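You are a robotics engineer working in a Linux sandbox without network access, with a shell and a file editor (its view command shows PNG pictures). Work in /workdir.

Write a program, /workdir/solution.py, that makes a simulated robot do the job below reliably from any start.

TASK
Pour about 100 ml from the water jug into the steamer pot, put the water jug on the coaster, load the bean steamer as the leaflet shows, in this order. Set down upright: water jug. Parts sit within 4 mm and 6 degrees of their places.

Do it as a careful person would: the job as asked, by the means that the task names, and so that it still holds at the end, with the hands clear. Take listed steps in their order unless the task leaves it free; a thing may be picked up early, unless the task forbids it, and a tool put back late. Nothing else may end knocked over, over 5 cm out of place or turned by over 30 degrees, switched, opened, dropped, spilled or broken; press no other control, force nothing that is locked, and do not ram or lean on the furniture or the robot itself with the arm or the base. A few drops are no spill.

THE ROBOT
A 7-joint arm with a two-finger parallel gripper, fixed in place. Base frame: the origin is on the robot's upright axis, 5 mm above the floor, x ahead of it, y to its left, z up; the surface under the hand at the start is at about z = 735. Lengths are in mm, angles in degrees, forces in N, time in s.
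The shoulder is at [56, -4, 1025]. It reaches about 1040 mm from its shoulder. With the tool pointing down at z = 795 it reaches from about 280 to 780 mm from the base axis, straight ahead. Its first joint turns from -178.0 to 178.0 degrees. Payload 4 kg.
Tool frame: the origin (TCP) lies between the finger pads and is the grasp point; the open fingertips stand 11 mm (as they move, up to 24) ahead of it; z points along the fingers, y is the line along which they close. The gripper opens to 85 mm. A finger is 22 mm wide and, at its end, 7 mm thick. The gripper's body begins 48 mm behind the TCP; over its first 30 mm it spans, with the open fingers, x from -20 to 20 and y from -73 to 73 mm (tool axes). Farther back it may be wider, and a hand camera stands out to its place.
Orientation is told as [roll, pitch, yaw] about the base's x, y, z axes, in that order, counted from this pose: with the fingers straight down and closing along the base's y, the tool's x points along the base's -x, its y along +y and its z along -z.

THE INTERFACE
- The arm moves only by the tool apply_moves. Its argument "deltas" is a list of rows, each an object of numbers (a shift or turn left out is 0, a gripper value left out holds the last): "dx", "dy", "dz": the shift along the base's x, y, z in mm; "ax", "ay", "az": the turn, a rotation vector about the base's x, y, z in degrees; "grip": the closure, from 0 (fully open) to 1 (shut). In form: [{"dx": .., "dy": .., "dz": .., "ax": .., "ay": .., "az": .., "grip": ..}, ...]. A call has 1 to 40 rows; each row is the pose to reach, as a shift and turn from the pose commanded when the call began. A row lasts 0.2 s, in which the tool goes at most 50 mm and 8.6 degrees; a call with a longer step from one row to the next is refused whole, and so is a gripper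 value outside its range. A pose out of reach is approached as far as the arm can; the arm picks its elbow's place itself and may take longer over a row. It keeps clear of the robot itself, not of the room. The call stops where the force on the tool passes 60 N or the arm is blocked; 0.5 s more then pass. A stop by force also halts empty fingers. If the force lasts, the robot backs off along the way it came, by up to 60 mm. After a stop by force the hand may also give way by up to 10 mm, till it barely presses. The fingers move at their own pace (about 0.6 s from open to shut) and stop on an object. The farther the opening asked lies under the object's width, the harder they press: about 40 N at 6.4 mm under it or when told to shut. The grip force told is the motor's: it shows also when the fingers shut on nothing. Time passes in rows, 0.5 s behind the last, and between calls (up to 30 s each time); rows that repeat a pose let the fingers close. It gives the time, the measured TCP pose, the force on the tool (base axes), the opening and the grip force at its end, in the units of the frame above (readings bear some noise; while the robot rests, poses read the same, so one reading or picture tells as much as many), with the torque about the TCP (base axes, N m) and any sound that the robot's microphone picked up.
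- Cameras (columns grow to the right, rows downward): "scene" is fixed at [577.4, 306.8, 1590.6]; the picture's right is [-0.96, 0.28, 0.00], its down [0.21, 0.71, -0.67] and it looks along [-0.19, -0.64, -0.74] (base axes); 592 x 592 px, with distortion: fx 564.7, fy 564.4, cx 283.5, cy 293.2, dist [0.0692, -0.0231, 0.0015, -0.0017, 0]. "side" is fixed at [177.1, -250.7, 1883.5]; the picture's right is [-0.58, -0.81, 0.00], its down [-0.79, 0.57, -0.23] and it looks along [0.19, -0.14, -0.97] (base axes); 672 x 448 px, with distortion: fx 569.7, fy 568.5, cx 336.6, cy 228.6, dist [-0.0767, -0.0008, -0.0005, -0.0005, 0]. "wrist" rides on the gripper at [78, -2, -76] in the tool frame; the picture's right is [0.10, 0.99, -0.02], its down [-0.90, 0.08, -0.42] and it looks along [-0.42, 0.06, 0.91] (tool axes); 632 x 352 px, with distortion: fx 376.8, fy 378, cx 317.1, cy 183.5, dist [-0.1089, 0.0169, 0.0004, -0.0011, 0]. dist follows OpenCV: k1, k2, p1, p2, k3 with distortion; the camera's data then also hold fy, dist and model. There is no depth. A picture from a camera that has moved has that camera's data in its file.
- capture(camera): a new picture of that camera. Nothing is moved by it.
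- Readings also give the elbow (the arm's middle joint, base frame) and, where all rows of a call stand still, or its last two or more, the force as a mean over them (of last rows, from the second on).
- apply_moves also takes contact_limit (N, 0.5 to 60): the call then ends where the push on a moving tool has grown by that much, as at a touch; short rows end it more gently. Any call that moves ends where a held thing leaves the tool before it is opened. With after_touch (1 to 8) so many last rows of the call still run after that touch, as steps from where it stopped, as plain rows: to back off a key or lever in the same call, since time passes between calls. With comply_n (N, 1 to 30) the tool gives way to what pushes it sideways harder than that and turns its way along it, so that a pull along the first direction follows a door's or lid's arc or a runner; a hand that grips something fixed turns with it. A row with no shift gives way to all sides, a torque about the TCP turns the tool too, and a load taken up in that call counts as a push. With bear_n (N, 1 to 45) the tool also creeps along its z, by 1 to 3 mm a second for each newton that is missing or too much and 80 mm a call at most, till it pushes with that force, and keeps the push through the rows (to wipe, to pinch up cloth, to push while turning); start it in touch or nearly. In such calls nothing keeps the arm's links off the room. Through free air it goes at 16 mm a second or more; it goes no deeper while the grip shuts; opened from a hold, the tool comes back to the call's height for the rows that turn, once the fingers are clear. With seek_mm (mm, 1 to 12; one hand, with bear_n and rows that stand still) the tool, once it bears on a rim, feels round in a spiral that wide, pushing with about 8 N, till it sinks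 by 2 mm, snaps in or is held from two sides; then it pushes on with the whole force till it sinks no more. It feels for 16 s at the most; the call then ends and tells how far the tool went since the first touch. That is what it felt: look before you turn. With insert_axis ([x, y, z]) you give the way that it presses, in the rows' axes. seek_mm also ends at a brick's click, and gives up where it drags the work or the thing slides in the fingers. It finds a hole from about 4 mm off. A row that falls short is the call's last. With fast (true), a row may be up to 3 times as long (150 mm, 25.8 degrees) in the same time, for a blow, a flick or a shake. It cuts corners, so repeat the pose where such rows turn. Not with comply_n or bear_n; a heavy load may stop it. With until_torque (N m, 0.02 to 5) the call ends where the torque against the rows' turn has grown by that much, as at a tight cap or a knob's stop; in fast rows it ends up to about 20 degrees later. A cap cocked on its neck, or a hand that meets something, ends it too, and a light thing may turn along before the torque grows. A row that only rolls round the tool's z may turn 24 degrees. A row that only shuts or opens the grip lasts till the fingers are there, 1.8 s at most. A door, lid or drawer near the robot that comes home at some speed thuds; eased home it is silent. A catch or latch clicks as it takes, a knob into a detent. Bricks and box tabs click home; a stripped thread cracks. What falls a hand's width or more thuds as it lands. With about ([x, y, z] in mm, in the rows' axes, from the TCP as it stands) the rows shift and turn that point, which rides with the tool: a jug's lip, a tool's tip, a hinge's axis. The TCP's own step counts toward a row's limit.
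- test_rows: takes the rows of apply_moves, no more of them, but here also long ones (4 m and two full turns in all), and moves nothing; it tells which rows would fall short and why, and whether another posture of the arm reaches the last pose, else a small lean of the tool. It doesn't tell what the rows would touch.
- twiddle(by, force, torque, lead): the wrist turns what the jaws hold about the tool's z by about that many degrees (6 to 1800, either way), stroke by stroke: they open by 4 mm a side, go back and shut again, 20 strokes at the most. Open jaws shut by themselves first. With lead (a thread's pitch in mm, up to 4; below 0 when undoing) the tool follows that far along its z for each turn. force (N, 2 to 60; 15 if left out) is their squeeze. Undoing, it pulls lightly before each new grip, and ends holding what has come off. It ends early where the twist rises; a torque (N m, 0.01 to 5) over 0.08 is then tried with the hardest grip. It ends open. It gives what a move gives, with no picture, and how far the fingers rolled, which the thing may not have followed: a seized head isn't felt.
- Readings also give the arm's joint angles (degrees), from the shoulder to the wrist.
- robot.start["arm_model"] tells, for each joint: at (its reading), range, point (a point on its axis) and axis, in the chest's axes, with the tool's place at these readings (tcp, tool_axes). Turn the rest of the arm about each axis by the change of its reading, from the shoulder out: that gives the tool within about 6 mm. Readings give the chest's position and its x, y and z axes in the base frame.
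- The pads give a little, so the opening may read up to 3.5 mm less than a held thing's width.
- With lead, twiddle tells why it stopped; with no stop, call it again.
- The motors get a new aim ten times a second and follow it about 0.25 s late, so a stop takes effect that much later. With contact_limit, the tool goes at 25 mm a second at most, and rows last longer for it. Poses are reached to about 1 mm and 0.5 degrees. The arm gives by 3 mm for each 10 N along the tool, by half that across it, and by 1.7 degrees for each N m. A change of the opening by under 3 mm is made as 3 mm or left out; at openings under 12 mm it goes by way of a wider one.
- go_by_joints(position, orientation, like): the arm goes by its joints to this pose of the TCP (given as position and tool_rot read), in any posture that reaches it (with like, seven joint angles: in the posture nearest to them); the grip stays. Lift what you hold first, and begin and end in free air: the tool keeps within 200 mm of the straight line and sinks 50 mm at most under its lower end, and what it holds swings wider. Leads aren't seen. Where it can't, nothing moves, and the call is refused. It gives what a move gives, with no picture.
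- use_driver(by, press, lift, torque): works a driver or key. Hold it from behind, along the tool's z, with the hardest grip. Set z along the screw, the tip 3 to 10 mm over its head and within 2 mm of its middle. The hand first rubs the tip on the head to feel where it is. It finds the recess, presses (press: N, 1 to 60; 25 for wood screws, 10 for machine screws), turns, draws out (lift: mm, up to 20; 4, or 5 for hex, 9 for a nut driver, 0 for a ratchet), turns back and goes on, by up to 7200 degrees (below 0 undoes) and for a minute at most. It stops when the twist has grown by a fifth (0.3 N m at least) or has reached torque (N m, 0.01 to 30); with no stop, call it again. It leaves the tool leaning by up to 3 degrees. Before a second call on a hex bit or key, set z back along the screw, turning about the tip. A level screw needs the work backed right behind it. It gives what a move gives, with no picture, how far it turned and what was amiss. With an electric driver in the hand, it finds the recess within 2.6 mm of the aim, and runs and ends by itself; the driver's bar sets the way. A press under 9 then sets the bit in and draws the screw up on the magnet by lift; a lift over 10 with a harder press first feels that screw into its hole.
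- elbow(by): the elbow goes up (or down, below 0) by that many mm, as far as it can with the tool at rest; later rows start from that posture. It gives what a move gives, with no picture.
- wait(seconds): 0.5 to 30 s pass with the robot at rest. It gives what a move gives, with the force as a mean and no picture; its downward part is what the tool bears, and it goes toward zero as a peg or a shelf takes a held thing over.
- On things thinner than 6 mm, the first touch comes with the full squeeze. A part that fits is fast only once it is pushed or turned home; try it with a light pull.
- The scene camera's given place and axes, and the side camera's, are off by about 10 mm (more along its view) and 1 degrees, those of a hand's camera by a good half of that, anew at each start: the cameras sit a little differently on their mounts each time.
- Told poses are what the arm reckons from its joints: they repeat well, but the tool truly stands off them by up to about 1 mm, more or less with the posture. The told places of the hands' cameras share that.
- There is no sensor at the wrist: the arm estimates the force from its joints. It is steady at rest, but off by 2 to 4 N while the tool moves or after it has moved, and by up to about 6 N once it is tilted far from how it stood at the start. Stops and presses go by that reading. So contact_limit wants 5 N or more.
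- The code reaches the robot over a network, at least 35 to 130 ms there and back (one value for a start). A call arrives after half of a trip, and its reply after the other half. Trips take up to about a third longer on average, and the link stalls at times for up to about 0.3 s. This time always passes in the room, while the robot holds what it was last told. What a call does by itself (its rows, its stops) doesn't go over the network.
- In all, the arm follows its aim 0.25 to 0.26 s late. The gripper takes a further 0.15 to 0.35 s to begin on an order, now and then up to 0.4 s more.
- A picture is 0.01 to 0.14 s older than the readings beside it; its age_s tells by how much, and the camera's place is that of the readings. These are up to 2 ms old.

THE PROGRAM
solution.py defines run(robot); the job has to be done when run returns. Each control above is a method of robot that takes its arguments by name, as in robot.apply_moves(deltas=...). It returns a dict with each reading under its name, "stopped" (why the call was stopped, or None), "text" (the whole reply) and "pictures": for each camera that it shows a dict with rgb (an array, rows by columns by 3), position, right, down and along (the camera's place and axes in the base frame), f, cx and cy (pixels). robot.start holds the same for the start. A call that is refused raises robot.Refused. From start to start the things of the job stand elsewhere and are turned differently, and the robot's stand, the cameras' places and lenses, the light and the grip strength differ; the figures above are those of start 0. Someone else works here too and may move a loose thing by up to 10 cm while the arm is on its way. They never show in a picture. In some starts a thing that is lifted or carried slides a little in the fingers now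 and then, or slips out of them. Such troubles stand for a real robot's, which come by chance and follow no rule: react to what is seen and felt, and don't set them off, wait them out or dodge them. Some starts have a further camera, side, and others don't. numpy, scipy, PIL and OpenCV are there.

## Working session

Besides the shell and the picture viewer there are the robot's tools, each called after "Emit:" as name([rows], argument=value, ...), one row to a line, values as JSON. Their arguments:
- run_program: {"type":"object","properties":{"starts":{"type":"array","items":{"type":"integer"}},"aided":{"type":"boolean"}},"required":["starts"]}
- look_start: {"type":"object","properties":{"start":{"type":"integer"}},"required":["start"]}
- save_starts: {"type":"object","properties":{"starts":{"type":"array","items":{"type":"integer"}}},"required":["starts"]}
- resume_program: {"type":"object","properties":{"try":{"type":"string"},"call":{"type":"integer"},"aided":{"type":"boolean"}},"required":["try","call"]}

Start 0 reads:
t: 0.0
position: [290.9, -238.8, 1173.3]
tool_rot: [0.0, 0.0, -0.1]
force: [0.0, 0.0, 0.0]
moment: [0.0, 0.0, 0.0]
grip_width: 85.2
grip_force: 0.0
joint angles: [-45.9, 2.7, 0.3, 80.5, 0.0, 96.8, -133.9]
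elbow: [70.0, -17.9, 1445.0]
chest position: [0.2, 0.1, 1024.9]
chest axes: [[1.0, 0.0, 0.0], [0.0, 1.0, 0.0], [0.0, 0.0, 1.0]]
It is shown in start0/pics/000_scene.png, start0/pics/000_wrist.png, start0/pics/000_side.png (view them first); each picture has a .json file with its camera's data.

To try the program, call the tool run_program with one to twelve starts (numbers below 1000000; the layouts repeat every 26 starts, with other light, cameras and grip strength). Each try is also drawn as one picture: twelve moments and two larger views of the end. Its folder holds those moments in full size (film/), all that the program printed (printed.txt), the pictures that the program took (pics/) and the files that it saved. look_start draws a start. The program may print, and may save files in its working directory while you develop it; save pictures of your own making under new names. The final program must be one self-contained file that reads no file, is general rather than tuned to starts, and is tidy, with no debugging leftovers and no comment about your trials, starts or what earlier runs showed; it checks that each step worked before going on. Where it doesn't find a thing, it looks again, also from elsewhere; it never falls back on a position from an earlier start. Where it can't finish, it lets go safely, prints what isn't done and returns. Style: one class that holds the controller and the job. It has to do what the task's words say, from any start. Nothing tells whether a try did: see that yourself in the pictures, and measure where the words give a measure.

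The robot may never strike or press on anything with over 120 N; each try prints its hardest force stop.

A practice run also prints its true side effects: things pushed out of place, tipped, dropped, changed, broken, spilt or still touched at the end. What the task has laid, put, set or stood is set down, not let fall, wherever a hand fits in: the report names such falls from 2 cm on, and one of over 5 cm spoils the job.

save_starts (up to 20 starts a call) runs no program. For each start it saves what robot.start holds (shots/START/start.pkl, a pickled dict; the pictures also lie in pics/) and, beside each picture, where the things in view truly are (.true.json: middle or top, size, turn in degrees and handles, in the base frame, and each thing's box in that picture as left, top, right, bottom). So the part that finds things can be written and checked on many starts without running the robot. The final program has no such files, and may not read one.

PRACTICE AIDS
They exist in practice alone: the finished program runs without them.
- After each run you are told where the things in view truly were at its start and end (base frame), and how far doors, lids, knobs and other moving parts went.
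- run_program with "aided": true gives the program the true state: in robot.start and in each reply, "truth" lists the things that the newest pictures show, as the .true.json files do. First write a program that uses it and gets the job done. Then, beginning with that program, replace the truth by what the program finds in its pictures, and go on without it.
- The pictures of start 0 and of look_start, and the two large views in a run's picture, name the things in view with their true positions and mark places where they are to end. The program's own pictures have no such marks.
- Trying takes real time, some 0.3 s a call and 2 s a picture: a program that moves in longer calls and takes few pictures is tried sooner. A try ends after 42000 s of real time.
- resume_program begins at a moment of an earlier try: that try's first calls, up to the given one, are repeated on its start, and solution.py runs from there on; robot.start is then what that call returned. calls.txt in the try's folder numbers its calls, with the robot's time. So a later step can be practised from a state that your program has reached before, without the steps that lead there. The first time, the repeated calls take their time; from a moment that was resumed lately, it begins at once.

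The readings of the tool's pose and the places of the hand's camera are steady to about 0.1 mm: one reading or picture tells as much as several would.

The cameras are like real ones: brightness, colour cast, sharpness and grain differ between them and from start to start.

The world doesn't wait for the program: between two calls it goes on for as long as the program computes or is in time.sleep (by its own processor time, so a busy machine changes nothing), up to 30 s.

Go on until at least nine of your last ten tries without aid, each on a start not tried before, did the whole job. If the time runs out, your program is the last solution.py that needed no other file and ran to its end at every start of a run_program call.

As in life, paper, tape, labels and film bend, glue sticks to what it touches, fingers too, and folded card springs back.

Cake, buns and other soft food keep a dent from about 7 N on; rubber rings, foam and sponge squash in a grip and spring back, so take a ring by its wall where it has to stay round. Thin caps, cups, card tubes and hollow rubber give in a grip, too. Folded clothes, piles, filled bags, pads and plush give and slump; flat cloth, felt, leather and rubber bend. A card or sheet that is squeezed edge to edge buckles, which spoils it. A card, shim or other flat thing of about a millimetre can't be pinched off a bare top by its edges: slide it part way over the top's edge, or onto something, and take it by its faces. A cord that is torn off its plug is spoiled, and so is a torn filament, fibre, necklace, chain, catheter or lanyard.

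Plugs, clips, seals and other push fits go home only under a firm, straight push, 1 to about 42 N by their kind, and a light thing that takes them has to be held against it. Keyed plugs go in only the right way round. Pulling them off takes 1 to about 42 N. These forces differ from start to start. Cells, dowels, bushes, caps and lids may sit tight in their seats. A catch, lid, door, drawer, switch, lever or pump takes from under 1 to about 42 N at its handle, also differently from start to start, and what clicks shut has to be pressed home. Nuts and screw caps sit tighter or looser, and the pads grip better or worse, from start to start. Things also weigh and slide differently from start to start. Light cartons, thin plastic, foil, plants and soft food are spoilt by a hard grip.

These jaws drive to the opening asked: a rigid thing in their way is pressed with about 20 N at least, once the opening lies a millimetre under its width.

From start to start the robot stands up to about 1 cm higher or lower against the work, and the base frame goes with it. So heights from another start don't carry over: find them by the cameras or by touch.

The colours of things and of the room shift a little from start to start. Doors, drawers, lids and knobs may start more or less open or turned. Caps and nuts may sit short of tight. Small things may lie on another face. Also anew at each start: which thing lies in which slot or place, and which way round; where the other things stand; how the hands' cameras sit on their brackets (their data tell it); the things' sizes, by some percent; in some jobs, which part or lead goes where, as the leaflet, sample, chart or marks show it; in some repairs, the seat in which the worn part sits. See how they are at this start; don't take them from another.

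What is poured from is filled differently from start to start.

View /workdir/start0/pics/000_scene.png

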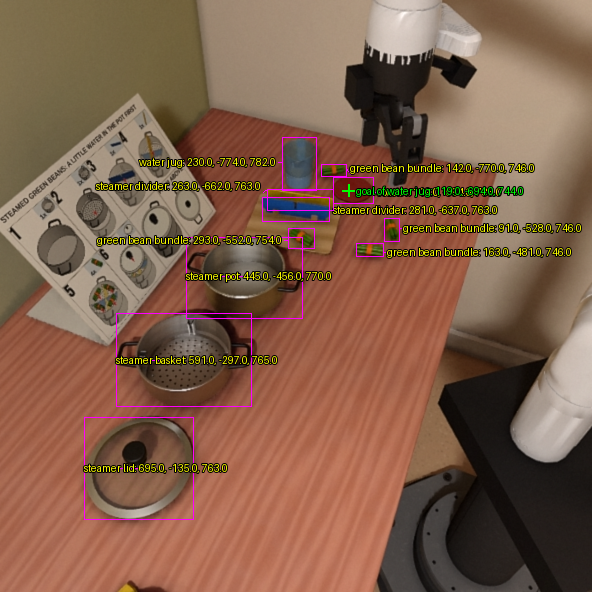

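View /workdir/start0/pics/000_wrist.png

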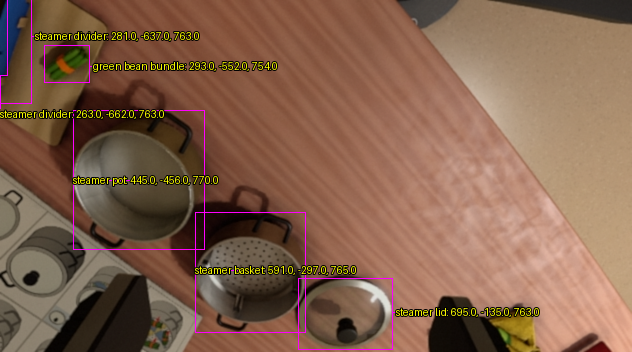

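View /workdir/start0/pics/000_side.png

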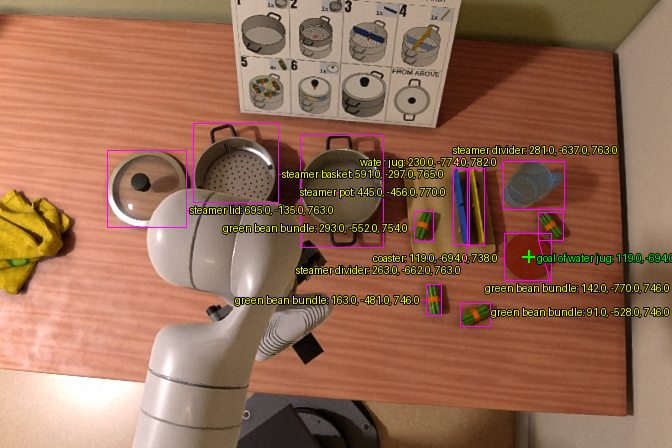

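```bash
cd /workdir; ls -laR . | head -50; for f in start0/pics/*.json; do echo $f; cat $f; echo; done; nproc; free -g; python3 -V; pip list 2>/dev/null
```

```text
.:
total 16
drwxr-xr-x  4 agent agent 4096 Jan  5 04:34 .
drwxr-xr-x 22 root  root  4096 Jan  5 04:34 ..
drwxr-xr-x  2 agent agent 4096 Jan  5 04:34 pics
drwxr-xr-x  3 agent agent 4096 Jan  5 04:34 start0

./pics:
total 8
drwxr-xr-x 2 agent agent 4096 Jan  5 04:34 .
drwxr-xr-x 4 agent agent 4096 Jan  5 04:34 ..

./start0:
total 12
drwxr-xr-x 3 agent agent 4096 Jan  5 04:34 .
drwxr-xr-x 4 agent agent 4096 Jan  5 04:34 ..
drwxr-xr-x 2 agent agent 4096 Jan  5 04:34 pics

./start0/pics:
total 1196
drwxr-xr-x 2 agent agent   4096 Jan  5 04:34 .
drwxr-xr-x 3 agent agent   4096 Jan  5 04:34 ..
-rw-r--r-- 1 agent agent    274 Jan  1  1970 000_scene.json
-rw-r--r-- 1 agent agent 451844 Jan  1  1970 000_scene.png
-rw-r--r-- 1 agent agent    277 Jan  1  1970 000_side.json
-rw-r--r-- 1 agent agent 460335 Jan  1  1970 000_side.png
-rw-r--r-- 1 agent agent    275 Jan  1  1970 000_wrist.json
-rw-r--r-- 1 agent agent 283554 Jan  1  1970 000_wrist.png
start0/pics/000_scene.json
{"position": [577.4, 306.8, 1590.6], "right": [-0.959, 0.2834, 0.0], "down": [0.2111, 0.7143, -0.6672], "along": [-0.1891, -0.6398, -0.7449], "f": 564.7, "cx": 283.5, "cy": 293.2, "fy": 564.4, "dist": [0.0692, -0.0231, 0.0015, -0.0017, 0], "model": "radial", "age_s": 0.058}
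start0/pics/000_side.json
{"position": [177.1, -250.7, 1883.5], "right": [-0.5835, -0.8121, 0.0], "down": [-0.79, 0.5676, -0.2316], "along": [0.1881, -0.1351, -0.9728], "f": 569.7, "cx": 336.6, "cy": 228.6, "fy": 568.5, "dist": [-0.0767, -0.0008, -0.0005, -0.0005, 0], "model": "radial", "age_s": 0.062}
start0/pics/000_wrist.json
{"position": [214.0, -240.6, 1248.3], "right": [-0.0972, 0.9951, 0.0181], "down": [0.9027, 0.0805, 0.4227], "along": [0.4193, 0.0574, -0.906], "f": 376.8, "cx": 317.1, "cy": 183.5, "fy": 378.0, "dist": [-0.1089, 0.0169, 0.0004, -0.0011, 0], "model": "radial", "age_s": 0.032}
2
               total        used        free      shared  buff/cache   available
Mem:               3           0           3           0           0           3
Swap:              0           0           0
Python 3.13.15
```

Emit:
save_starts(starts=[0,1,2,3,4,5,6,7,8,9,10,11,12,13,14,15])

```text
shots/0: start.pkl, pics/000_scene.true.json, pics/000_wrist.true.json, pics/000_side.true.json
shots/1: start.pkl, pics/000_scene.true.json, pics/000_wrist.true.json, pics/000_side.true.json
shots/2: start.pkl, pics/000_scene.true.json, pics/000_wrist.true.json, pics/000_side.true.json
shots/3: start.pkl, pics/000_scene.true.json, pics/000_wrist.true.json, pics/000_side.true.json
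shots/4: start.pkl, pics/000_scene.true.json, pics/000_wrist.true.json, pics/000_side.true.json
shots/5: start.pkl, pics/000_scene.true.json, pics/000_wrist.true.json, pics/000_side.true.json
shots/6: start.pkl, pics/000_scene.true.json, pics/000_wrist.true.json, pics/000_side.true.json
shots/7: start.pkl, pics/000_scene.true.json, pics/000_wrist.true.json, pics/000_side.true.json
shots/8: start.pkl, pics/000_scene.true.json, pics/000_wrist.true.json, pics/000_side.true.json
shots/9: start.pkl, pics/000_scene.true.json, pics/000_wrist.true.json, pics/000_side.true.json
shots/10: start.pkl, pics/000_scene.true.json, pics/000_wrist.true.json, pics/000_side.true.json
shots/11: start.pkl, pics/000_scene.true.json, pics/000_wrist.true.json, pics/000_side.true.json
shots/12: start.pkl, pics/000_scene.true.json, pics/000_wrist.true.json, pics/000_side.true.json
shots/13: start.pkl, pics/000_scene.true.json, pics/000_wrist.true.json, pics/000_side.true.json
shots/14: start.pkl, pics/000_scene.true.json, pics/000_wrist.true.json, pics/000_side.true.json
shots/15: start.pkl, pics/000_scene.true.json, pics/000_wrist.true.json, pics/000_side.true.json
```

```bash
cd /workdir; ls -R shots/0; cat shots/0/pics/*side.true.json; python3 -c "
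import pickle
d=pickle.load(open('shots/0/start.pkl','rb'))
for k,v in d.items():
    if k!='pictures': print(k,v)
for k,v in d['pictures'].items(): print(k,{a:b for a,b in v.items() if a!='rgb'})
import cv2,scipy,numpy;print(cv2.__version__,scipy.__version__,numpy.__version__)
"; python3 -c "import matplotlib" ; python3 -c "import torch"; which gcc g++
```

```text
shots/0:
pics
start.pkl

shots/0/pics:
000_scene.json
000_scene.png
000_scene.true.json
000_side.json
000_side.png
000_side.true.json
000_wrist.json
000_wrist.png
000_wrist.true.json
{"time_s": 0.0, "things": [{"name": "water jug", "centre": [230.0, -774.0, 782.0], "size": [118.0, 80.0, 95.0], "yaw": -112.0, "tilt": 0, "foot_top_z": [735.0, 830.0], "handles": [[209.0, -823.0, 787.0]], "box": [503, 161, 564, 209]}, {"name": "steamer pot", "centre": [445.0, -456.0, 770.0], "size": [164.0, 238.0, 70.0], "yaw": -123.0, "tilt": 0, "foot_top_z": [735.0, 805.0], "box": [300, 135, 383, 247]}, {"name": "coaster", "centre": [119.0, -694.0, 738.0], "size": [96.0, 96.0, 6.0], "yaw": -101.0, "tilt": 0, "foot_top_z": [735.0, 741.0], "box": [504, 233, 551, 280]}, {"name": "steamer basket", "centre": [591.0, -297.0, 765.0], "size": [164.0, 240.0, 60.0], "yaw": -108.0, "tilt": 0, "foot_top_z": [735.0, 795.0], "box": [193, 123, 278, 202]}, {"name": "steamer lid", "centre": [695.0, -135.0, 763.0], "size": [166.0, 166.0, 56.0], "yaw": -127.0, "tilt": 0, "foot_top_z": [735.0, 791.0], "handles": [[695.0, -135.0, 784.0]], "box": [107, 150, 186, 227]}, {"name": "steamer divider", "centre": [281.0, -637.0, 763.0], "size": [154.0, 4.0, 40.0], "yaw": 150.0, "tilt": 0, "foot_top_z": [743.0, 783.0], "box": [453, 168, 469, 244]}, {"name": "steamer divider", "centre": [263.0, -662.0, 763.0], "size": [154.0, 4.0, 40.0], "yaw": 150.0, "tilt":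 0, "foot_top_z": [743.0, 783.0], "box": [467, 168, 484, 245]}, {"name": "green bean bundle", "centre": [91.0, -528.0, 746.0], "size": [60.0, 25.0, 23.0], "yaw": -101.0, "tilt": 0, "foot_top_z": [735.0, 757.0], "box": [460, 303, 490, 326]}, {"name": "green bean bundle", "centre": [293.0, -552.0, 754.0], "size": [60.0, 25.0, 23.0], "yaw": -58.0, "tilt": 0, "foot_top_z": [743.0, 765.0], "box": [414, 211, 433, 241]}, {"name": "green bean bundle", "centre": [142.0, -770.0, 746.0], "size": [60.0, 25.0, 23.0], "yaw": 179.0, "tilt": 120, "foot_top_z": [730.0, 762.0], "box": [538, 212, 563, 240]}, {"name": "green bean bundle", "centre": [163.0, -481.0, 746.0], "size": [60.0, 25.0, 23.0], "yaw": 151.0, "tilt": 0, "foot_top_z": [735.0, 757.0], "box": [426, 284, 441, 315]}]}stopped None
text t: 0.0
position: [290.9, -238.8, 1173.3]
tool_rot: [0.0, 0.0, -0.1]
force: [0.0, 0.0, 0.0]
moment: [0.0, 0.0, 0.0]
grip_width: 85.2
grip_force: 0.0
joint angles: [-45.9, 2.7, 0.3, 80.5, 0.0, 96.8, -133.9]
elbow: [70.0, -17.9, 1445.0]
chest position: [0.2, 0.1, 1024.9]
chest axes: [[1.0, 0.0, 0.0], [0.0, 1.0, 0.0], [0.0, 0.0, 1.0]]
t 0.0
position [290.9, -238.8, 1173.3]
tool_rot [0.0, 0.0, -0.1]
force [0.0, 0.0, 0.0]
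moment [0.0, 0.0, 0.0]
grip_width 85.2
grip_force 0.0
joint angles [-45.9, 2.7, 0.3, 80.5, 0.0, 96.8, -133.9]
elbow [70.0, -17.9, 1445.0]
chest position [0.2, 0.1, 1024.9]
chest axes [[1.0, 0.0, 0.0], [0.0, 1.0, 0.0], [0.0, 0.0, 1.0]]
arm_model {'at': [-45.92, 2.68, 0.31, 80.46, -0.05, 96.83, -133.9], 'range': [[-175.0, 175.0], [-126.0, 126.0], [-175.0, 175.0], [2.0, 145.0], [-175.0, 175.0], [-117.0, 117.0], [-175.0, 175.0]], 'point': [[60.0, 0.0, -128.4], [56.1, -3.7, 0.0], [58.4, -15.2, 210.2], [69.8, -17.9, 420.3], [217.6, -162.9, 445.2], [290.5, -238.7, 457.9], [290.7, -238.6, 290.4]], 'axis': [[0.0, 0.0, 1.0], [0.7184, 0.6956, 0.0], [-0.0325, 0.0335, -0.9989], [0.7221, 0.6918, -0.0002], [-0.6868, 0.7169, -0.1196], [0.722, 0.6919, 0.0006], [-0.0008, 0.0, 1.0]], 'slides': [False, False, False, False, False, False, False], 'tcp': [290.9, -238.6, 148.4], 'tool_axes': [[-1.0, 0.0021, -0.0008], [0.0021, 1.0, 0.0], [0.0008, 0.0, -1.0]]}
scene {'position': array([ 577.4,  306.8, 1590.6]), 'right': array([-0.959 ,  0.2834,  0.    ]), 'down': array([ 0.2111,  0.7143, -0.6672]), 'along': array([-0.1891, -0.6398, -0.7449]), 'f': 564.7, 'cx': 283.5, 'cy': 293.2, 'fy': 564.4, 'dist': array([ 0.0692, -0.0231,  0.0015, -0.0017,  0.    ]), 'model': 'radial', 'age_s': 0.058}
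wrist {'position': array([ 214. , -240.6, 1248.3]), 'right': array([-0.0972,  0.9951,  0.0181]), 'down': array([0.9027, 0.0805, 0.4227]), 'along': array([ 0.4193,  0.0574, -0.906 ]), 'f': 376.8, 'cx': 317.1, 'cy': 183.5, 'fy': 378.0, 'dist': array([-0.1089,  0.0169,  0.0004, -0.0011,  0.    ]), 'model': 'radial', 'age_s': 0.032}
side {'position': array([ 177.1, -250.7, 1883.5]), 'right': array([-0.5835, -0.8121,  0.    ]), 'down': array([-0.79  ,  0.5676, -0.2316]), 'along': array([ 0.1881, -0.1351, -0.9728]), 'f': 569.7, 'cx': 336.6, 'cy': 228.6, 'fy': 568.5, 'dist': array([-0.0767, -0.0008, -0.0005, -0.0005,  0.    ]), 'model': 'radial', 'age_s': 0.062}
4.12.0 1.16.1 2.3.5Traceback (most recent call last):
  File "<string>", line 1, in <module>
    import matplotlib
ModuleNotFoundError: No module named 'matplotlib'
Traceback (most recent call last):
  File "<string>", line 1, in <module>
    import torch
ModuleNotFoundError: No module named 'torch'
which: no gcc in (/usr/local/sbin:/usr/local/bin:/usr/sbin:/usr/bin:/sbin:/bin)
which: no g++ in (/usr/local/sbin:/usr/local/bin:/usr/sbin:/usr/bin:/sbin:/bin)
```

```bash
cd /workdir; mkdir -p tmp; cat > tmp/m.py <<'E'
import pickle,cv2,numpy as np,json,glob
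for cam in ['scene','side','wrist']:
  ims=[]
  for s in range(16):
    d=pickle.load(open(f'shots/{s}/start.pkl','rb'))
    p=d['pictures'].get(cam)
    if p is None: continue
    print(s,cam,p['rgb'].shape,p['position'],p['along'],p['f'],p['dist'], d['position'] if cam=='wrist' else '')
    im=p['rgb'][:,:,::-1]
    k=min(480/im.shape[1],400/im.shape[0])
    im=cv2.resize(im,None,fx=k,fy=k,interpolation=cv2.INTER_AREA)
    c=np.zeros((400,480,3),np.uint8);c[:im.shape[0],:im.shape[1]]=im
    cv2.putText(c,str(s),(5,20),0,0.7,(0,255,0),2)
    ims.append(c)
  cv2.imwrite(f'tmp/{cam}.png',np.vstack([np.hstack(ims[i:i+4]) for i in range(0,16,4)]))
for s in range(16):
  T={}
  for f in glob.glob(f'shots/{s}/pics/*.true.json'):
    for t in json.load(open(f))['things']:
      T[(t['name'],tuple(t['centre']))]=t
  print('--',s)
  for k in sorted(T):
    t=T[k];print(t['name'][-8:],[int(x) for x in t['centre']],[int(x) for x in t['size']],t['yaw'],t['tilt'],t['foot_top_z'],t.get('handles',''))
E
python3 tmp/m.py
```

```text
0 scene (592, 592, 3) [ 577.4  306.8 1590.6] [-0.1891 -0.6398 -0.7449] 564.7 [ 0.0692 -0.0231  0.0015 -0.0017  0.    ] 
1 scene (592, 592, 3) [-220.5  868.3 1649.3] [ 0.5288 -0.5818 -0.6179] 806.9 [ 0.0166  0.0036 -0.0011  0.0011  0.    ] 
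2 scene (592, 592, 3) [ 623.8  240.1 1735. ] [-0.2282 -0.5265 -0.819 ] 562.3 [ 0.0114 -0.0108 -0.0018 -0.0008  0.    ] 
3 scene (592, 592, 3) [ 355.6  549.9 1693.4] [ 0.1847 -0.5571 -0.8096] 519.9 [ 0.0758 -0.0169  0.0006  0.0015  0.    ] 
4 scene (592, 592, 3) [ 247.7  734.8 1494.9] [ 0.2702 -0.7153 -0.6445] 607.4 [0.043  0.0035 0.0004 0.0002 0.    ] 
5 scene (592, 592, 3) [ 511.9  427.3 1478.9] [-0.1562 -0.754  -0.6381] 552.5 [ 0.0331 -0.0036  0.0012 -0.0003  0.    ] 
6 scene (592, 592, 3) [  40.3  581.5 1609.6] [ 0.4589 -0.5461 -0.7009] 615.1 [ 0.0894 -0.0316 -0.0008 -0.0002  0.    ] 
7 scene (592, 592, 3) [  68.4  767.7 1899.2] [ 0.3097 -0.5929 -0.7433] 793.9 [ 0.0142 -0.0249  0.0008 -0.0007  0.    ] 
8 scene (592, 592, 3) [ 111.8 -333.1 1615. ] [ 0.5122  0.2835 -0.8107] 635.7 [ 0.0529 -0.0017  0.0022  0.0015  0.    ] 
9 scene (592, 592, 3) [ -33.8  958.1 1653.8] [ 0.36   -0.7344 -0.5754] 791.0 [ 0.0524 -0.0043  0.0018  0.0005  0.    ] 
10 scene (592, 592, 3) [  49.9  773.1 1547.3] [ 0.4539 -0.5486 -0.7022] 581.8 [ 0.0252 -0.0089 -0.0012 -0.0009  0.    ] 
11 scene (592, 592, 3) [ 246.5  950.5 1449.2] [ 0.3025 -0.744  -0.5958] 625.7 [ 0.0629 -0.0067 -0.0018 -0.0017  0.    ] 
12 scene (592, 592, 3) [  -9.8  521.  1477.3] [ 0.5685 -0.5458 -0.6155] 544.8 [ 0.0811 -0.0162 -0.      0.0013  0.    ] 
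13 scene (592, 592, 3) [ 220.9  732.2 1936.2] [ 0.2088 -0.5955 -0.7757] 746.8 [ 0.0729 -0.0103 -0.0028 -0.      0.    ] 
14 scene (592, 592, 3) [ 476.7  376.  1494.8] [-0.1341 -0.7423 -0.6565] 545.2 [ 0.0308  0.0177  0.001  -0.0001  0.    ] 
15 scene (592, 592, 3) [  84.  -457.5 1676.6] [ 0.4846  0.2889 -0.8256] 609.9 [ 0.0659 -0.0128  0.001  -0.0006  0.    ] 
0 side (448, 672, 3) [ 177.1 -250.7 1883.5] [ 0.1881 -0.1351 -0.9728] 569.7 [-0.0767 -0.0008 -0.0005 -0.0005  0.    ] 
1 side (448, 672, 3) [ 348.4 -264.9 1838. ] [ 0.1481  0.2255 -0.9629] 355.7 [-0.0081  0.0188  0.0019  0.0013  0.    ] 
2 side (448, 672, 3) [ 113.5 -262.6 1916.6] [ 0.2481 -0.1114 -0.9623] 568.5 [-0.0537  0.0118  0.001   0.0011  0.    ] 
3 side (448, 672, 3) [  99.7 -122.3 2238.9] [ 0.2719 -0.0038 -0.9623] 577.9 [-0.0625  0.0236 -0.0004 -0.0006  0.    ] 
4 side (448, 672, 3) [ 187.   144.  2237.9] [ 0.2301 -0.1849 -0.9554] 595.4 [-0.0824  0.0227  0.0002 -0.      0.    ] 
5 side (448, 672, 3) [ 423.9 -404.  1931.5] [-0.1412 -0.0077 -0.99  ] 359.3 [-0.0174  0.0107  0.0006  0.0028  0.    ] 
6 side (448, 672, 3) [ 777.  -453.9 2196.1] [-0.209   0.2147 -0.9541] 532.9 [-0.028   0.0019  0.0004 -0.0007  0.    ] 
7 side (448, 672, 3) [ 175.5  127.4 2230.9] [ 0.2459 -0.1752 -0.9533] 577.9 [-0.0514  0.0166  0.0001 -0.0003  0.    ] 
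8 side (448, 672, 3) [ 642.2  279.2 1887.1] [-0.0042 -0.1432 -0.9897] 367.7 [-0.0823  0.0154  0.0016  0.0009  0.    ] 
9 side (448, 672, 3) [ 123.2 -285.1 2213. ] [ 0.2527  0.1172 -0.9604] 577.9 [-0.058   0.022   0.0015 -0.0009  0.    ] 
10 side (448, 672, 3) [ 491.1  384.7 1914.1] [ 0.0383 -0.1846 -0.9821] 369.2 [-0.0293  0.0094 -0.0008 -0.0007  0.    ] 
11 side (448, 672, 3) [ 200.6  176.  2238.3] [ 0.3175 -0.0403 -0.9474] 595.4 [-0.0662 -0.0079  0.0012 -0.0008  0.    ] 
12 side (448, 672, 3) [ 346.6   35.2 1874.5] [ 0.2067 -0.1048 -0.9728] 485.2 [-0.0141 -0.0049 -0.0028  0.001   0.    ] 
13 side (448, 672, 3) [ 356.5   64.2 1905.6] [ 0.2042 -0.1607 -0.9656] 478.7 [-0.0729 -0.0013  0.0001 -0.0004  0.    ] 
14 side (448, 672, 3) [ 171.6 -105.7 1842.6] [ 0.1165 -0.3195 -0.9404] 487.8 [-0.0483 -0.0004  0.0001 -0.0004  0.    ] 
15 side (448, 672, 3) [ 226.7   14.5 2224.9] [ 0.2623 -0.0357 -0.9643] 583.7 [-0.0066  0.0036 -0.0011 -0.0005  0.    ] 
0 wrist (352, 632, 3) [ 214.  -240.6 1248.3] [ 0.4193  0.0574 -0.906 ] 376.8 [-0.1089  0.0169  0.0004 -0.0011  0.    ] [290.9, -238.8, 1173.3]
1 wrist (352, 632, 3) [ 299.2  -26.3 1212.1] [ 3.814e-01  9.000e-04 -9.244e-01] 300.1 [-0.0354  0.019  -0.0015 -0.0009  0.    ] [374.8, -27.3, 1139.7]
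2 wrist (352, 632, 3) [  40.9 -402.8 1193.2] [ 0.3821 -0.0499 -0.9228] 376.7 [-0.0942  0.0081 -0.0003 -0.0008  0.    ] [123.4, -406.2, 1121.5]
3 wrist (352, 632, 3) [ 298.9  -42.3 1237.2] [ 0.4506  0.0265 -0.8923] 288.0 [-0.038   0.009  -0.0011  0.0012  0.    ] [373.9, -46.9, 1162.2]
4 wrist (352, 632, 3) [ 201.9 -241.1 1204.8] [ 0.488  -0.0258 -0.8725] 310.8 [-0.09    0.0122 -0.0009 -0.0007  0.    ] [285.1, -246.3, 1130.1]
5 wrist (352, 632, 3) [ 252.3 -276.9 1180.4] [ 0.4253  0.0562 -0.9033] 361.0 [-0.0988  0.0255  0.0004 -0.0014  0.    ] [329.7, -274.6, 1102.8]
6 wrist (352, 632, 3) [ 357.8 -132.4 1199.6] [ 0.3756  0.0142 -0.9266] 330.6 [-0.0364  0.0101  0.0027 -0.0009  0.    ] [441.8, -129.3, 1124.1]
7 wrist (352, 632, 3) [  88.7 -338.7 1222.6] [ 0.4832  0.0456 -0.8743] 310.0 [-0.1008  0.0318  0.0023  0.      0.    ] [164.4, -337.9, 1144.8]
8 wrist (352, 632, 3) [ 377.4   51.2 1184. ] [ 0.4406 -0.0436 -0.8967] 301.6 [-0.0856  0.0209  0.0014  0.0008  0.    ] [456.8, 53.7, 1105.8]
9 wrist (352, 632, 3) [ 375.6   37.7 1165.5] [ 0.3951 -0.0635 -0.9165] 314.2 [-0.0344  0.0089  0.0001 -0.0006  0.    ] [458.2, 35.8, 1089.4]
10 wrist (352, 632, 3) [ 267.8 -150.3 1257.6] [ 0.3729  0.0058 -0.9279] 349.7 [-0.0954  0.0345 -0.0003  0.0009  0.    ] [346.6, -145.7, 1179.2]
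11 wrist (352, 632, 3) [ 252.  -326.  1171.2] [ 0.4003 -0.0654 -0.9141] 298.5 [-0.0474  0.0146 -0.0004 -0.0003  0.    ] [325.7, -324.5, 1098.9]
12 wrist (352, 632, 3) [ 239.4 -306.3 1208.5] [ 0.3829 -0.0339 -0.9231] 326.4 [-0.0958  0.0288 -0.0018  0.0003  0.    ] [316.5, -301.5, 1134.5]
13 wrist (352, 632, 3) [ 279.7 -294.5 1244.9] [ 0.3505 -0.0173 -0.9364] 333.2 [-0.0399  0.0049  0.0003 -0.0005  0.    ] [358.0, -288.2, 1170.7]
14 wrist (352, 632, 3) [ -73.8 -431.7 1166.3] [ 0.4161  0.0563 -0.9076] 327.8 [-0.0451 -0.0061 -0.0003  0.0019  0.    ] [7.8, -431.2, 1088.8]
15 wrist (352, 632, 3) [ 373.6   57.6 1157.9] [ 0.448   0.0152 -0.8939] 279.9 [-0.082   0.0287  0.0012 -0.0011  0.    ] [455.9, 59.6, 1084.2]
-- 0
coaster [119, -694, 738] [96, 96, 6] -101.0 0 [735.0, 741.0] 
n bundle [91, -528, 746] [60, 25, 23] -101.0 0 [735.0, 757.0] 
n bundle [142, -770, 746] [60, 25, 23] 179.0 120 [730.0, 762.0] 
n bundle [163, -481, 746] [60, 25, 23] 151.0 0 [735.0, 757.0] 
n bundle [293, -552, 754] [60, 25, 23] -58.0 0 [743.0, 765.0] 
r basket [591, -297, 765] [164, 240, 60] -108.0 0 [735.0, 795.0] 
 divider [263, -662, 763] [154, 4, 40] 150.0 0 [743.0, 783.0] 
 divider [281, -637, 763] [154, 4, 40] 150.0 0 [743.0, 783.0] 
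amer lid [695, -135, 763] [166, 166, 56] -127.0 0 [735.0, 791.0] [[695.0, -135.0, 784.0]]
amer pot [445, -456, 770] [164, 238, 70] -123.0 0 [735.0, 805.0] 
ater jug [230, -774, 782] [118, 80, 95] -112.0 0 [735.0, 830.0] [[209.0, -823.0, 787.0]]
-- 1
coaster [532, -361, 734] [96, 96, 6] -105.0 0 [731.0, 737.0] 
n bundle [444, -156, 742] [60, 25, 23] -91.0 0 [731.0, 753.0] 
n bundle [545, -118, 750] [60, 25, 23] 98.0 0 [739.0, 761.0] 
n bundle [710, -119, 750] [60, 25, 23] -48.0 0 [739.0, 761.0] 
n bundle [755, -349, 742] [60, 25, 23] 126.0 0 [731.0, 753.0] 
r basket [626, 219, 761] [164, 240, 60] -108.0 0 [731.0, 791.0] 
 divider [599, -226, 759] [154, 4, 40] 173.0 0 [739.0, 779.0] 
 divider [610, -184, 759] [154, 4, 40] -174.0 0 [739.0, 779.0] 
amer lid [539, 430, 759] [166, 166, 56] -110.0 0 [731.0, 787.0] [[539.0, 430.0, 780.0]]
amer pot [625, 33, 766] [164, 238, 70] -81.0 0 [731.0, 801.0] 
ater jug [671, -376, 778] [118, 80, 95] -77.0 0 [731.0, 826.0] [[683.0, -427.0, 783.0]]
-- 2
coaster [169, -687, 752] [96, 96, 6] -126.0 0 [749.0, 755.0] 
n bundle [57, -672, 760] [60, 25, 23] 172.0 0 [749.0, 772.0] 
n bundle [187, -457, 760] [60, 25, 23] 108.0 0 [749.0, 772.0] 
n bundle [311, -243, 760] [60, 25, 23] -175.0 0 [749.0, 772.0] 
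n bundle [381, -865, 760] [60, 25, 23] -160.0 0 [749.0, 772.0] 
r basket [614, -302, 779] [164, 240, 60] -114.0 0 [749.0, 809.0] 
 divider [276, -634, 777] [154, 4, 40] 132.0 0 [757.0, 797.0] 
 divider [310, -610, 777] [154, 4, 40] 148.0 0 [757.0, 797.0] 
amer lid [759, -144, 777] [166, 166, 56] -133.0 0 [749.0, 806.0] [[759.0, -144.0, 799.0]]
amer pot [493, -457, 784] [164, 238, 70] -136.0 0 [749.0, 819.0] 
ater jug [250, -777, 797] [118, 80, 95] -151.0 0 [749.0, 844.0] [[204.0, -803.0, 801.0]]
-- 3
coaster [428, -425, 747] [96, 96, 6] -116.0 0 [744.0, 750.0] 
n bundle [431, -76, 756] [60, 25, 23] -67.0 0 [744.0, 767.0] 
n bundle [488, -383, 756] [60, 25, 23] -26.0 0 [744.0, 767.0] 
n bundle [516, -594, 756] [60, 25, 23] -18.0 0 [744.0, 767.0] 
n bundle [684, -355, 756] [60, 25, 23] -74.0 0 [744.0, 767.0] 
r basket [591, 134, 774] [164, 240, 60] -92.0 0 [744.0, 804.0] 
 divider [520, -329, 772] [154, 4, 40] 151.0 0 [752.0, 792.0] 
 divider [531, -289, 772] [154, 4, 40] 164.0 0 [752.0, 792.0] 
amer lid [596, 319, 773] [166, 166, 56] -94.0 0 [744.0, 801.0] [[596.0, 319.0, 794.0]]
amer pot [586, -84, 779] [164, 238, 70] -106.0 0 [744.0, 814.0] 
ater jug [600, -478, 792] [118, 80, 95] -134.0 0 [744.0, 839.0] [[564.0, -516.0, 797.0]]
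-- 4
coaster [525, -433, 741] [96, 96, 6] -93.0 0 [738.0, 744.0] 
n bundle [390, -263, 749] [60, 25, 23] -38.0 0 [738.0, 761.0] 
n bundle [420, -465, 749] [60, 25, 23] -64.0 0 [738.0, 761.0] 
n bundle [435, -191, 749] [60, 25, 23] 148.0 0 [738.0, 761.0] 
n bundle [483, -550, 749] [60, 25, 23] 11.0 0 [738.0, 761.0] 
r basket [636, 153, 768] [164, 240, 60] -82.0 0 [738.0, 798.0] 
 divider [613, -339, 766] [154, 4, 40] 170.0 0 [746.0, 786.0] 
 divider [620, -298, 766] [154, 4, 40] 170.0 0 [746.0, 786.0] 
amer lid [659, 362, 766] [166, 166, 56] -94.0 0 [738.0, 794.0] [[659.0, 362.0, 787.0]]
amer pot [658, -69, 773] [164, 238, 70] -110.0 0 [738.0, 808.0] 
ater jug [666, -467, 785] [118, 80, 95] -110.0 0 [738.0, 833.0] [[648.0, -517.0, 790.0]]
-- 5
coaster [107, -687, 736] [96, 96, 6] -141.0 0 [733.0, 739.0] 
n bundle [-13, -713, 744] [60, 25, 23] -106.0 0 [733.0, 755.0] 
n bundle [47, -609, 744] [60, 25, 23] 79.0 0 [733.0, 755.0] 
n bundle [152, -648, 744] [60, 25, 23] 143.0 0 [733.0, 755.0] 
n bundle [343, -798, 744] [60, 25, 23] 146.0 0 [733.0, 755.0] 
r basket [545, -301, 763] [164, 240, 60] -126.0 0 [733.0, 793.0] 
 divider [227, -630, 761] [154, 4, 40] 123.0 0 [741.0, 781.0] 
 divider [262, -607, 761] [154, 4, 40] -41.0 0 [741.0, 781.0] 
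amer lid [700, -169, 761] [166, 166, 56] -121.0 0 [733.0, 789.0] [[700.0, -169.0, 782.0]]
amer pot [427, -464, 768] [164, 238, 70] -114.0 0 [733.0, 803.0] 
ater jug [207, -800, 780] [118, 80, 95] -165.0 0 [733.0, 828.0] [[156.0, -814.0, 785.0]]
-- 6
coaster [429, -461, 744] [96, 96, 6] -87.0 0 [741.0, 748.0] 
n bundle [351, -293, 753] [60, 25, 23] -108.0 0 [741.0, 764.0] 
n bundle [380, -420, 757] [60, 25, 23] -18.0 8 [741.0, 772.0] 
n bundle [661, -272, 761] [60, 25, 23] -25.0 0 [749.0, 772.0] 
n bundle [718, -355, 753] [60, 25, 23] -160.0 0 [741.0, 764.0] 
ng board [570, -294, 752] [170, 200, 22] -98.0 0 [741.0, 763.0] 
r basket [616, 121, 771] [164, 240, 60] -94.0 0 [741.0, 801.0] 
 divider [561, -355, 769] [154, 4, 40] 172.0 0 [749.0, 789.0] 
 divider [567, -314, 769] [154, 4, 40] 172.0 0 [749.0, 789.0] 
amer lid [634, 339, 770] [166, 166, 56] -90.0 0 [741.0, 798.0] [[634.0, 339.0, 791.0]]
amer pot [564, -84, 776] [164, 238, 70] -117.0 0 [741.0, 811.0] 
ater jug [614, -503, 789] [118, 80, 95] -152.0 0 [741.0, 836.0] [[568.0, -528.0, 794.0]]
-- 7
coaster [467, -473, 743] [96, 96, 6] -125.0 0 [740.0, 746.0] 
n bundle [380, -228, 751] [60, 25, 23] 23.0 0 [740.0, 762.0] 
n bundle [527, -563, 751] [60, 25, 23] -95.0 0 [740.0, 762.0] 
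n bundle [611, -283, 759] [60, 25, 23] 24.0 0 [748.0, 770.0] 
n bundle [702, -271, 751] [60, 25, 23] -37.0 0 [740.0, 762.0] 
r basket [607, 111, 770] [164, 240, 60] -113.0 0 [740.0, 800.0] 
 divider [534, -325, 768] [154, 4, 40] 169.0 0 [748.0, 788.0] 
 divider [535, -368, 768] [154, 4, 40] 170.0 0 [748.0, 788.0] 
amer lid [677, 318, 768] [166, 166, 56] -124.0 0 [740.0, 796.0] [[677.0, 318.0, 789.0]]
amer pot [581, -99, 775] [164, 238, 70] -88.0 0 [740.0, 810.0] 
ater jug [611, -493, 787] [118, 80, 95] -124.0 0 [740.0, 835.0] [[581.0, -537.0, 792.0]]
-- 8
coaster [522, -262, 735] [96, 96, 6] -83.0 0 [732.0, 738.0] 
n bundle [463, 24, 743] [60, 25, 23] -65.0 0 [732.0, 754.0] 
n bundle [658, -40, 751] [60, 25, 23] 137.0 0 [740.0, 762.0] 
n bundle [766, -48, 743] [60, 25, 23] 149.0 0 [732.0, 754.0] 
n bundle [838, -277, 743] [60, 25, 23] 64.0 0 [732.0, 754.0] 
ng board [607, -98, 743] [170, 200, 22] -99.0 0 [732.0, 754.0] 
r basket [654, 284, 762] [164, 240, 60] -92.0 0 [732.0, 792.0] 
 divider [597, -159, 760] [154, 4, 40] 171.0 0 [740.0, 780.0] 
 divider [613, -106, 760] [154, 4, 40] -10.0 0 [740.0, 780.0] 
amer lid [699, 519, 760] [166, 166, 56] -69.0 0 [732.0, 788.0] [[699.0, 519.0, 781.0]]
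amer pot [674, 104, 767] [164, 238, 70] -80.0 0 [732.0, 802.0] 
ater jug [648, -298, 779] [118, 80, 95] -102.0 0 [732.0, 827.0] [[636.0, -350.0, 784.0]]
-- 9
coaster [494, -465, 744] [96, 96, 6] -108.0 0 [741.0, 747.0] 
n bundle [378, -272, 753] [60, 25, 23] -44.0 0 [741.0, 764.0] 
n bundle [390, -443, 753] [60, 25, 23] -167.0 0 [741.0, 764.0] 
n bundle [564, -514, 753] [60, 25, 23] -130.0 120 [736.0, 769.0] 
n bundle [737, -402, 753] [60, 25, 23] 126.0 0 [741.0, 764.0] 
r basket [635, 76, 771] [164, 240, 60] -109.0 0 [741.0, 801.0] 
 divider [540, -357, 769] [154, 4, 40] 166.0 0 [749.0, 789.0] 
 divider [550, -316, 769] [154, 4, 40] 166.0 0 [749.0, 789.0] 
amer lid [625, 316, 770] [166, 166, 56] -121.0 0 [741.0, 798.0] [[625.0, 316.0, 791.0]]
amer pot [592, -118, 776] [164, 238, 70] -92.0 0 [741.0, 811.0] 
ater jug [629, -515, 789] [118, 80, 95] -98.0 0 [741.0, 836.0] [[621.0, -568.0, 794.0]]
-- 10
coaster [623, -227, 743] [96, 96, 6] -65.0 0 [740.0, 746.0] 
n bundle [543, -215, 751] [60, 25, 23] -68.0 60 [735.0, 767.0] 
n bundle [553, 18, 759] [60, 25, 23] -174.0 0 [748.0, 770.0] 
n bundle [629, 1, 759] [60, 25, 23] -110.0 0 [748.0, 770.0] 
n bundle [859, -93, 751] [60, 25, 23] 11.0 0 [740.0, 762.0] 
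r basket [616, 362, 770] [164, 240, 60] -83.0 0 [740.0, 800.0] 
 divider [664, -50, 768] [154, 4, 40] 177.0 0 [748.0, 788.0] 
 divider [667, -103, 768] [154, 4, 40] -169.0 0 [748.0, 788.0] 
amer lid [558, 589, 768] [166, 166, 56] -102.0 0 [740.0, 796.0] [[558.0, 589.0, 789.0]]
amer pot [602, 160, 775] [164, 238, 70] -99.0 0 [740.0, 810.0] 
ater jug [728, -204, 787] [118, 80, 95] -98.0 0 [740.0, 835.0] [[722.0, -256.0, 792.0]]
-- 11
coaster [508, -289, 743] [96, 96, 6] -86.0 0 [740.0, 746.0] 
n bundle [423, -290, 752] [60, 25, 23] -24.0 0 [740.0, 763.0] 
n bundle [427, -161, 752] [60, 25, 23] 99.0 0 [740.0, 763.0] 
n bundle [637, -33, 760] [60, 25, 23] -132.0 0 [748.0, 771.0] 
n bundle [783, -318, 752] [60, 25, 23] 97.0 0 [740.0, 763.0] 
r basket [662, 305, 770] [164, 240, 60] -106.0 0 [740.0, 800.0] 
 divider [603, -135, 768] [154, 4, 40] 172.0 0 [748.0, 788.0] 
 divider [603, -82, 768] [154, 4, 40] 176.0 0 [748.0, 788.0] 
amer lid [708, 524, 769] [166, 166, 56] -113.0 0 [740.0, 797.0] [[708.0, 524.0, 790.0]]
amer pot [678, 123, 775] [164, 238, 70] -109.0 0 [740.0, 810.0] 
ater jug [657, -286, 788] [118, 80, 95] -90.0 0 [740.0, 835.0] [[657.0, -339.0, 793.0]]
-- 12
coaster [496, -454, 740] [96, 96, 6] -84.0 0 [737.0, 743.0] 
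n bundle [343, -246, 748] [60, 25, 23] -100.0 0 [737.0, 759.0] 
n bundle [463, -223, 756] [60, 25, 23] -13.0 0 [745.0, 767.0] 
n bundle [684, -225, 748] [60, 25, 23] -1.0 0 [737.0, 759.0] 
n bundle [774, -345, 748] [60, 25, 23] -10.0 0 [737.0, 759.0] 
r basket [604, 102, 767] [164, 240, 60] -86.0 0 [737.0, 797.0] 
 divider [558, -300, 765] [154, 4, 40] -175.0 0 [745.0, 785.0] 
 divider [562, -342, 765] [154, 4, 40] -175.0 0 [745.0, 785.0] 
amer lid [639, 340, 765] [166, 166, 56] -84.0 0 [737.0, 793.0] [[639.0, 340.0, 786.0]]
amer pot [630, -86, 772] [164, 238, 70] -85.0 0 [737.0, 807.0] 
ater jug [637, -487, 784] [118, 80, 95] -91.0 0 [737.0, 832.0] [[637.0, -540.0, 789.0]]
-- 13
coaster [511, -546, 741] [96, 96, 6] -127.0 0 [738.0, 744.0] 
n bundle [429, -382, 749] [60, 25, 23] -140.0 0 [738.0, 760.0] 
n bundle [478, -193, 749] [60, 25, 23] -89.0 0 [738.0, 760.0] 
n bundle [526, -306, 757] [60, 25, 23] -25.0 0 [746.0, 768.0] 
n bundle [802, -420, 749] [60, 25, 23] 179.0 0 [738.0, 760.0] 
r basket [664, 47, 768] [164, 240, 60] -77.0 0 [738.0, 798.0] 
 divider [624, -414, 766] [154, 4, 40] -179.0 0 [746.0, 786.0] 
 divider [624, -372, 766] [154, 4, 40] -179.0 0 [746.0, 786.0] 
amer lid [666, 264, 766] [166, 166, 56] -72.0 0 [738.0, 794.0] [[666.0, 264.0, 787.0]]
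amer pot [650, -143, 773] [164, 238, 70] -75.0 0 [738.0, 808.0] 
ater jug [687, -534, 785] [118, 80, 95] -83.0 0 [738.0, 833.0] [[694.0, -587.0, 790.0]]
-- 14
coaster [72, -680, 736] [96, 96, 6] -144.0 0 [733.0, 739.0] 
n bundle [-6, -738, 745] [60, 25, 23] -3.0 0 [733.0, 756.0] 
n bundle [106, -498, 745] [60, 25, 23] -69.0 0 [733.0, 756.0] 
n bundle [122, -619, 745] [60, 25, 23] -49.0 180 [733.0, 756.0] 
n bundle [323, -644, 753] [60, 25, 23] 81.0 0 [741.0, 764.0] 
r basket [499, -329, 763] [164, 240, 60] -125.0 0 [733.0, 793.0] 
 divider [214, -661, 761] [154, 4, 40] 136.0 0 [741.0, 781.0] 
 divider [243, -631, 761] [154, 4, 40] 136.0 0 [741.0, 781.0] 
amer lid [678, -166, 762] [166, 166, 56] -140.0 0 [733.0, 790.0] [[678.0, -166.0, 783.0]]
amer pot [414, -504, 768] [164, 238, 70] -153.0 0 [733.0, 803.0] 
ater jug [167, -792, 781] [118, 80, 95] -134.0 0 [733.0, 828.0] [[130.0, -830.0, 786.0]]
-- 15
coaster [520, -434, 740] [96, 96, 6] -117.0 0 [737.0, 743.0] 
n bundle [423, -248, 748] [60, 25, 23] -140.0 0 [737.0, 759.0] 
n bundle [478, -77, 748] [60, 25, 23] -85.0 0 [737.0, 759.0] 
n bundle [733, -164, 748] [60, 25, 23] 1.0 0 [737.0, 759.0] 
n bundle [772, -308, 748] [60, 25, 23] 171.0 0 [737.0, 759.0] 
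r basket [649, 172, 767] [164, 240, 60] -87.0 0 [737.0, 797.0] 
 divider [592, -306, 765] [154, 4, 40] 170.0 0 [745.0, 785.0] 
 divider [600, -265, 765] [154, 4, 40] 170.0 0 [745.0, 785.0] 
amer lid [677, 376, 765] [166, 166, 56] -85.0 0 [737.0, 793.0] [[677.0, 376.0, 786.0]]
amer pot [661, -34, 772] [164, 238, 70] -113.0 0 [737.0, 807.0] 
ater jug [679, -436, 784] [118, 80, 95] -70.0 0 [737.0, 832.0] [[697.0, -486.0, 789.0]]
```

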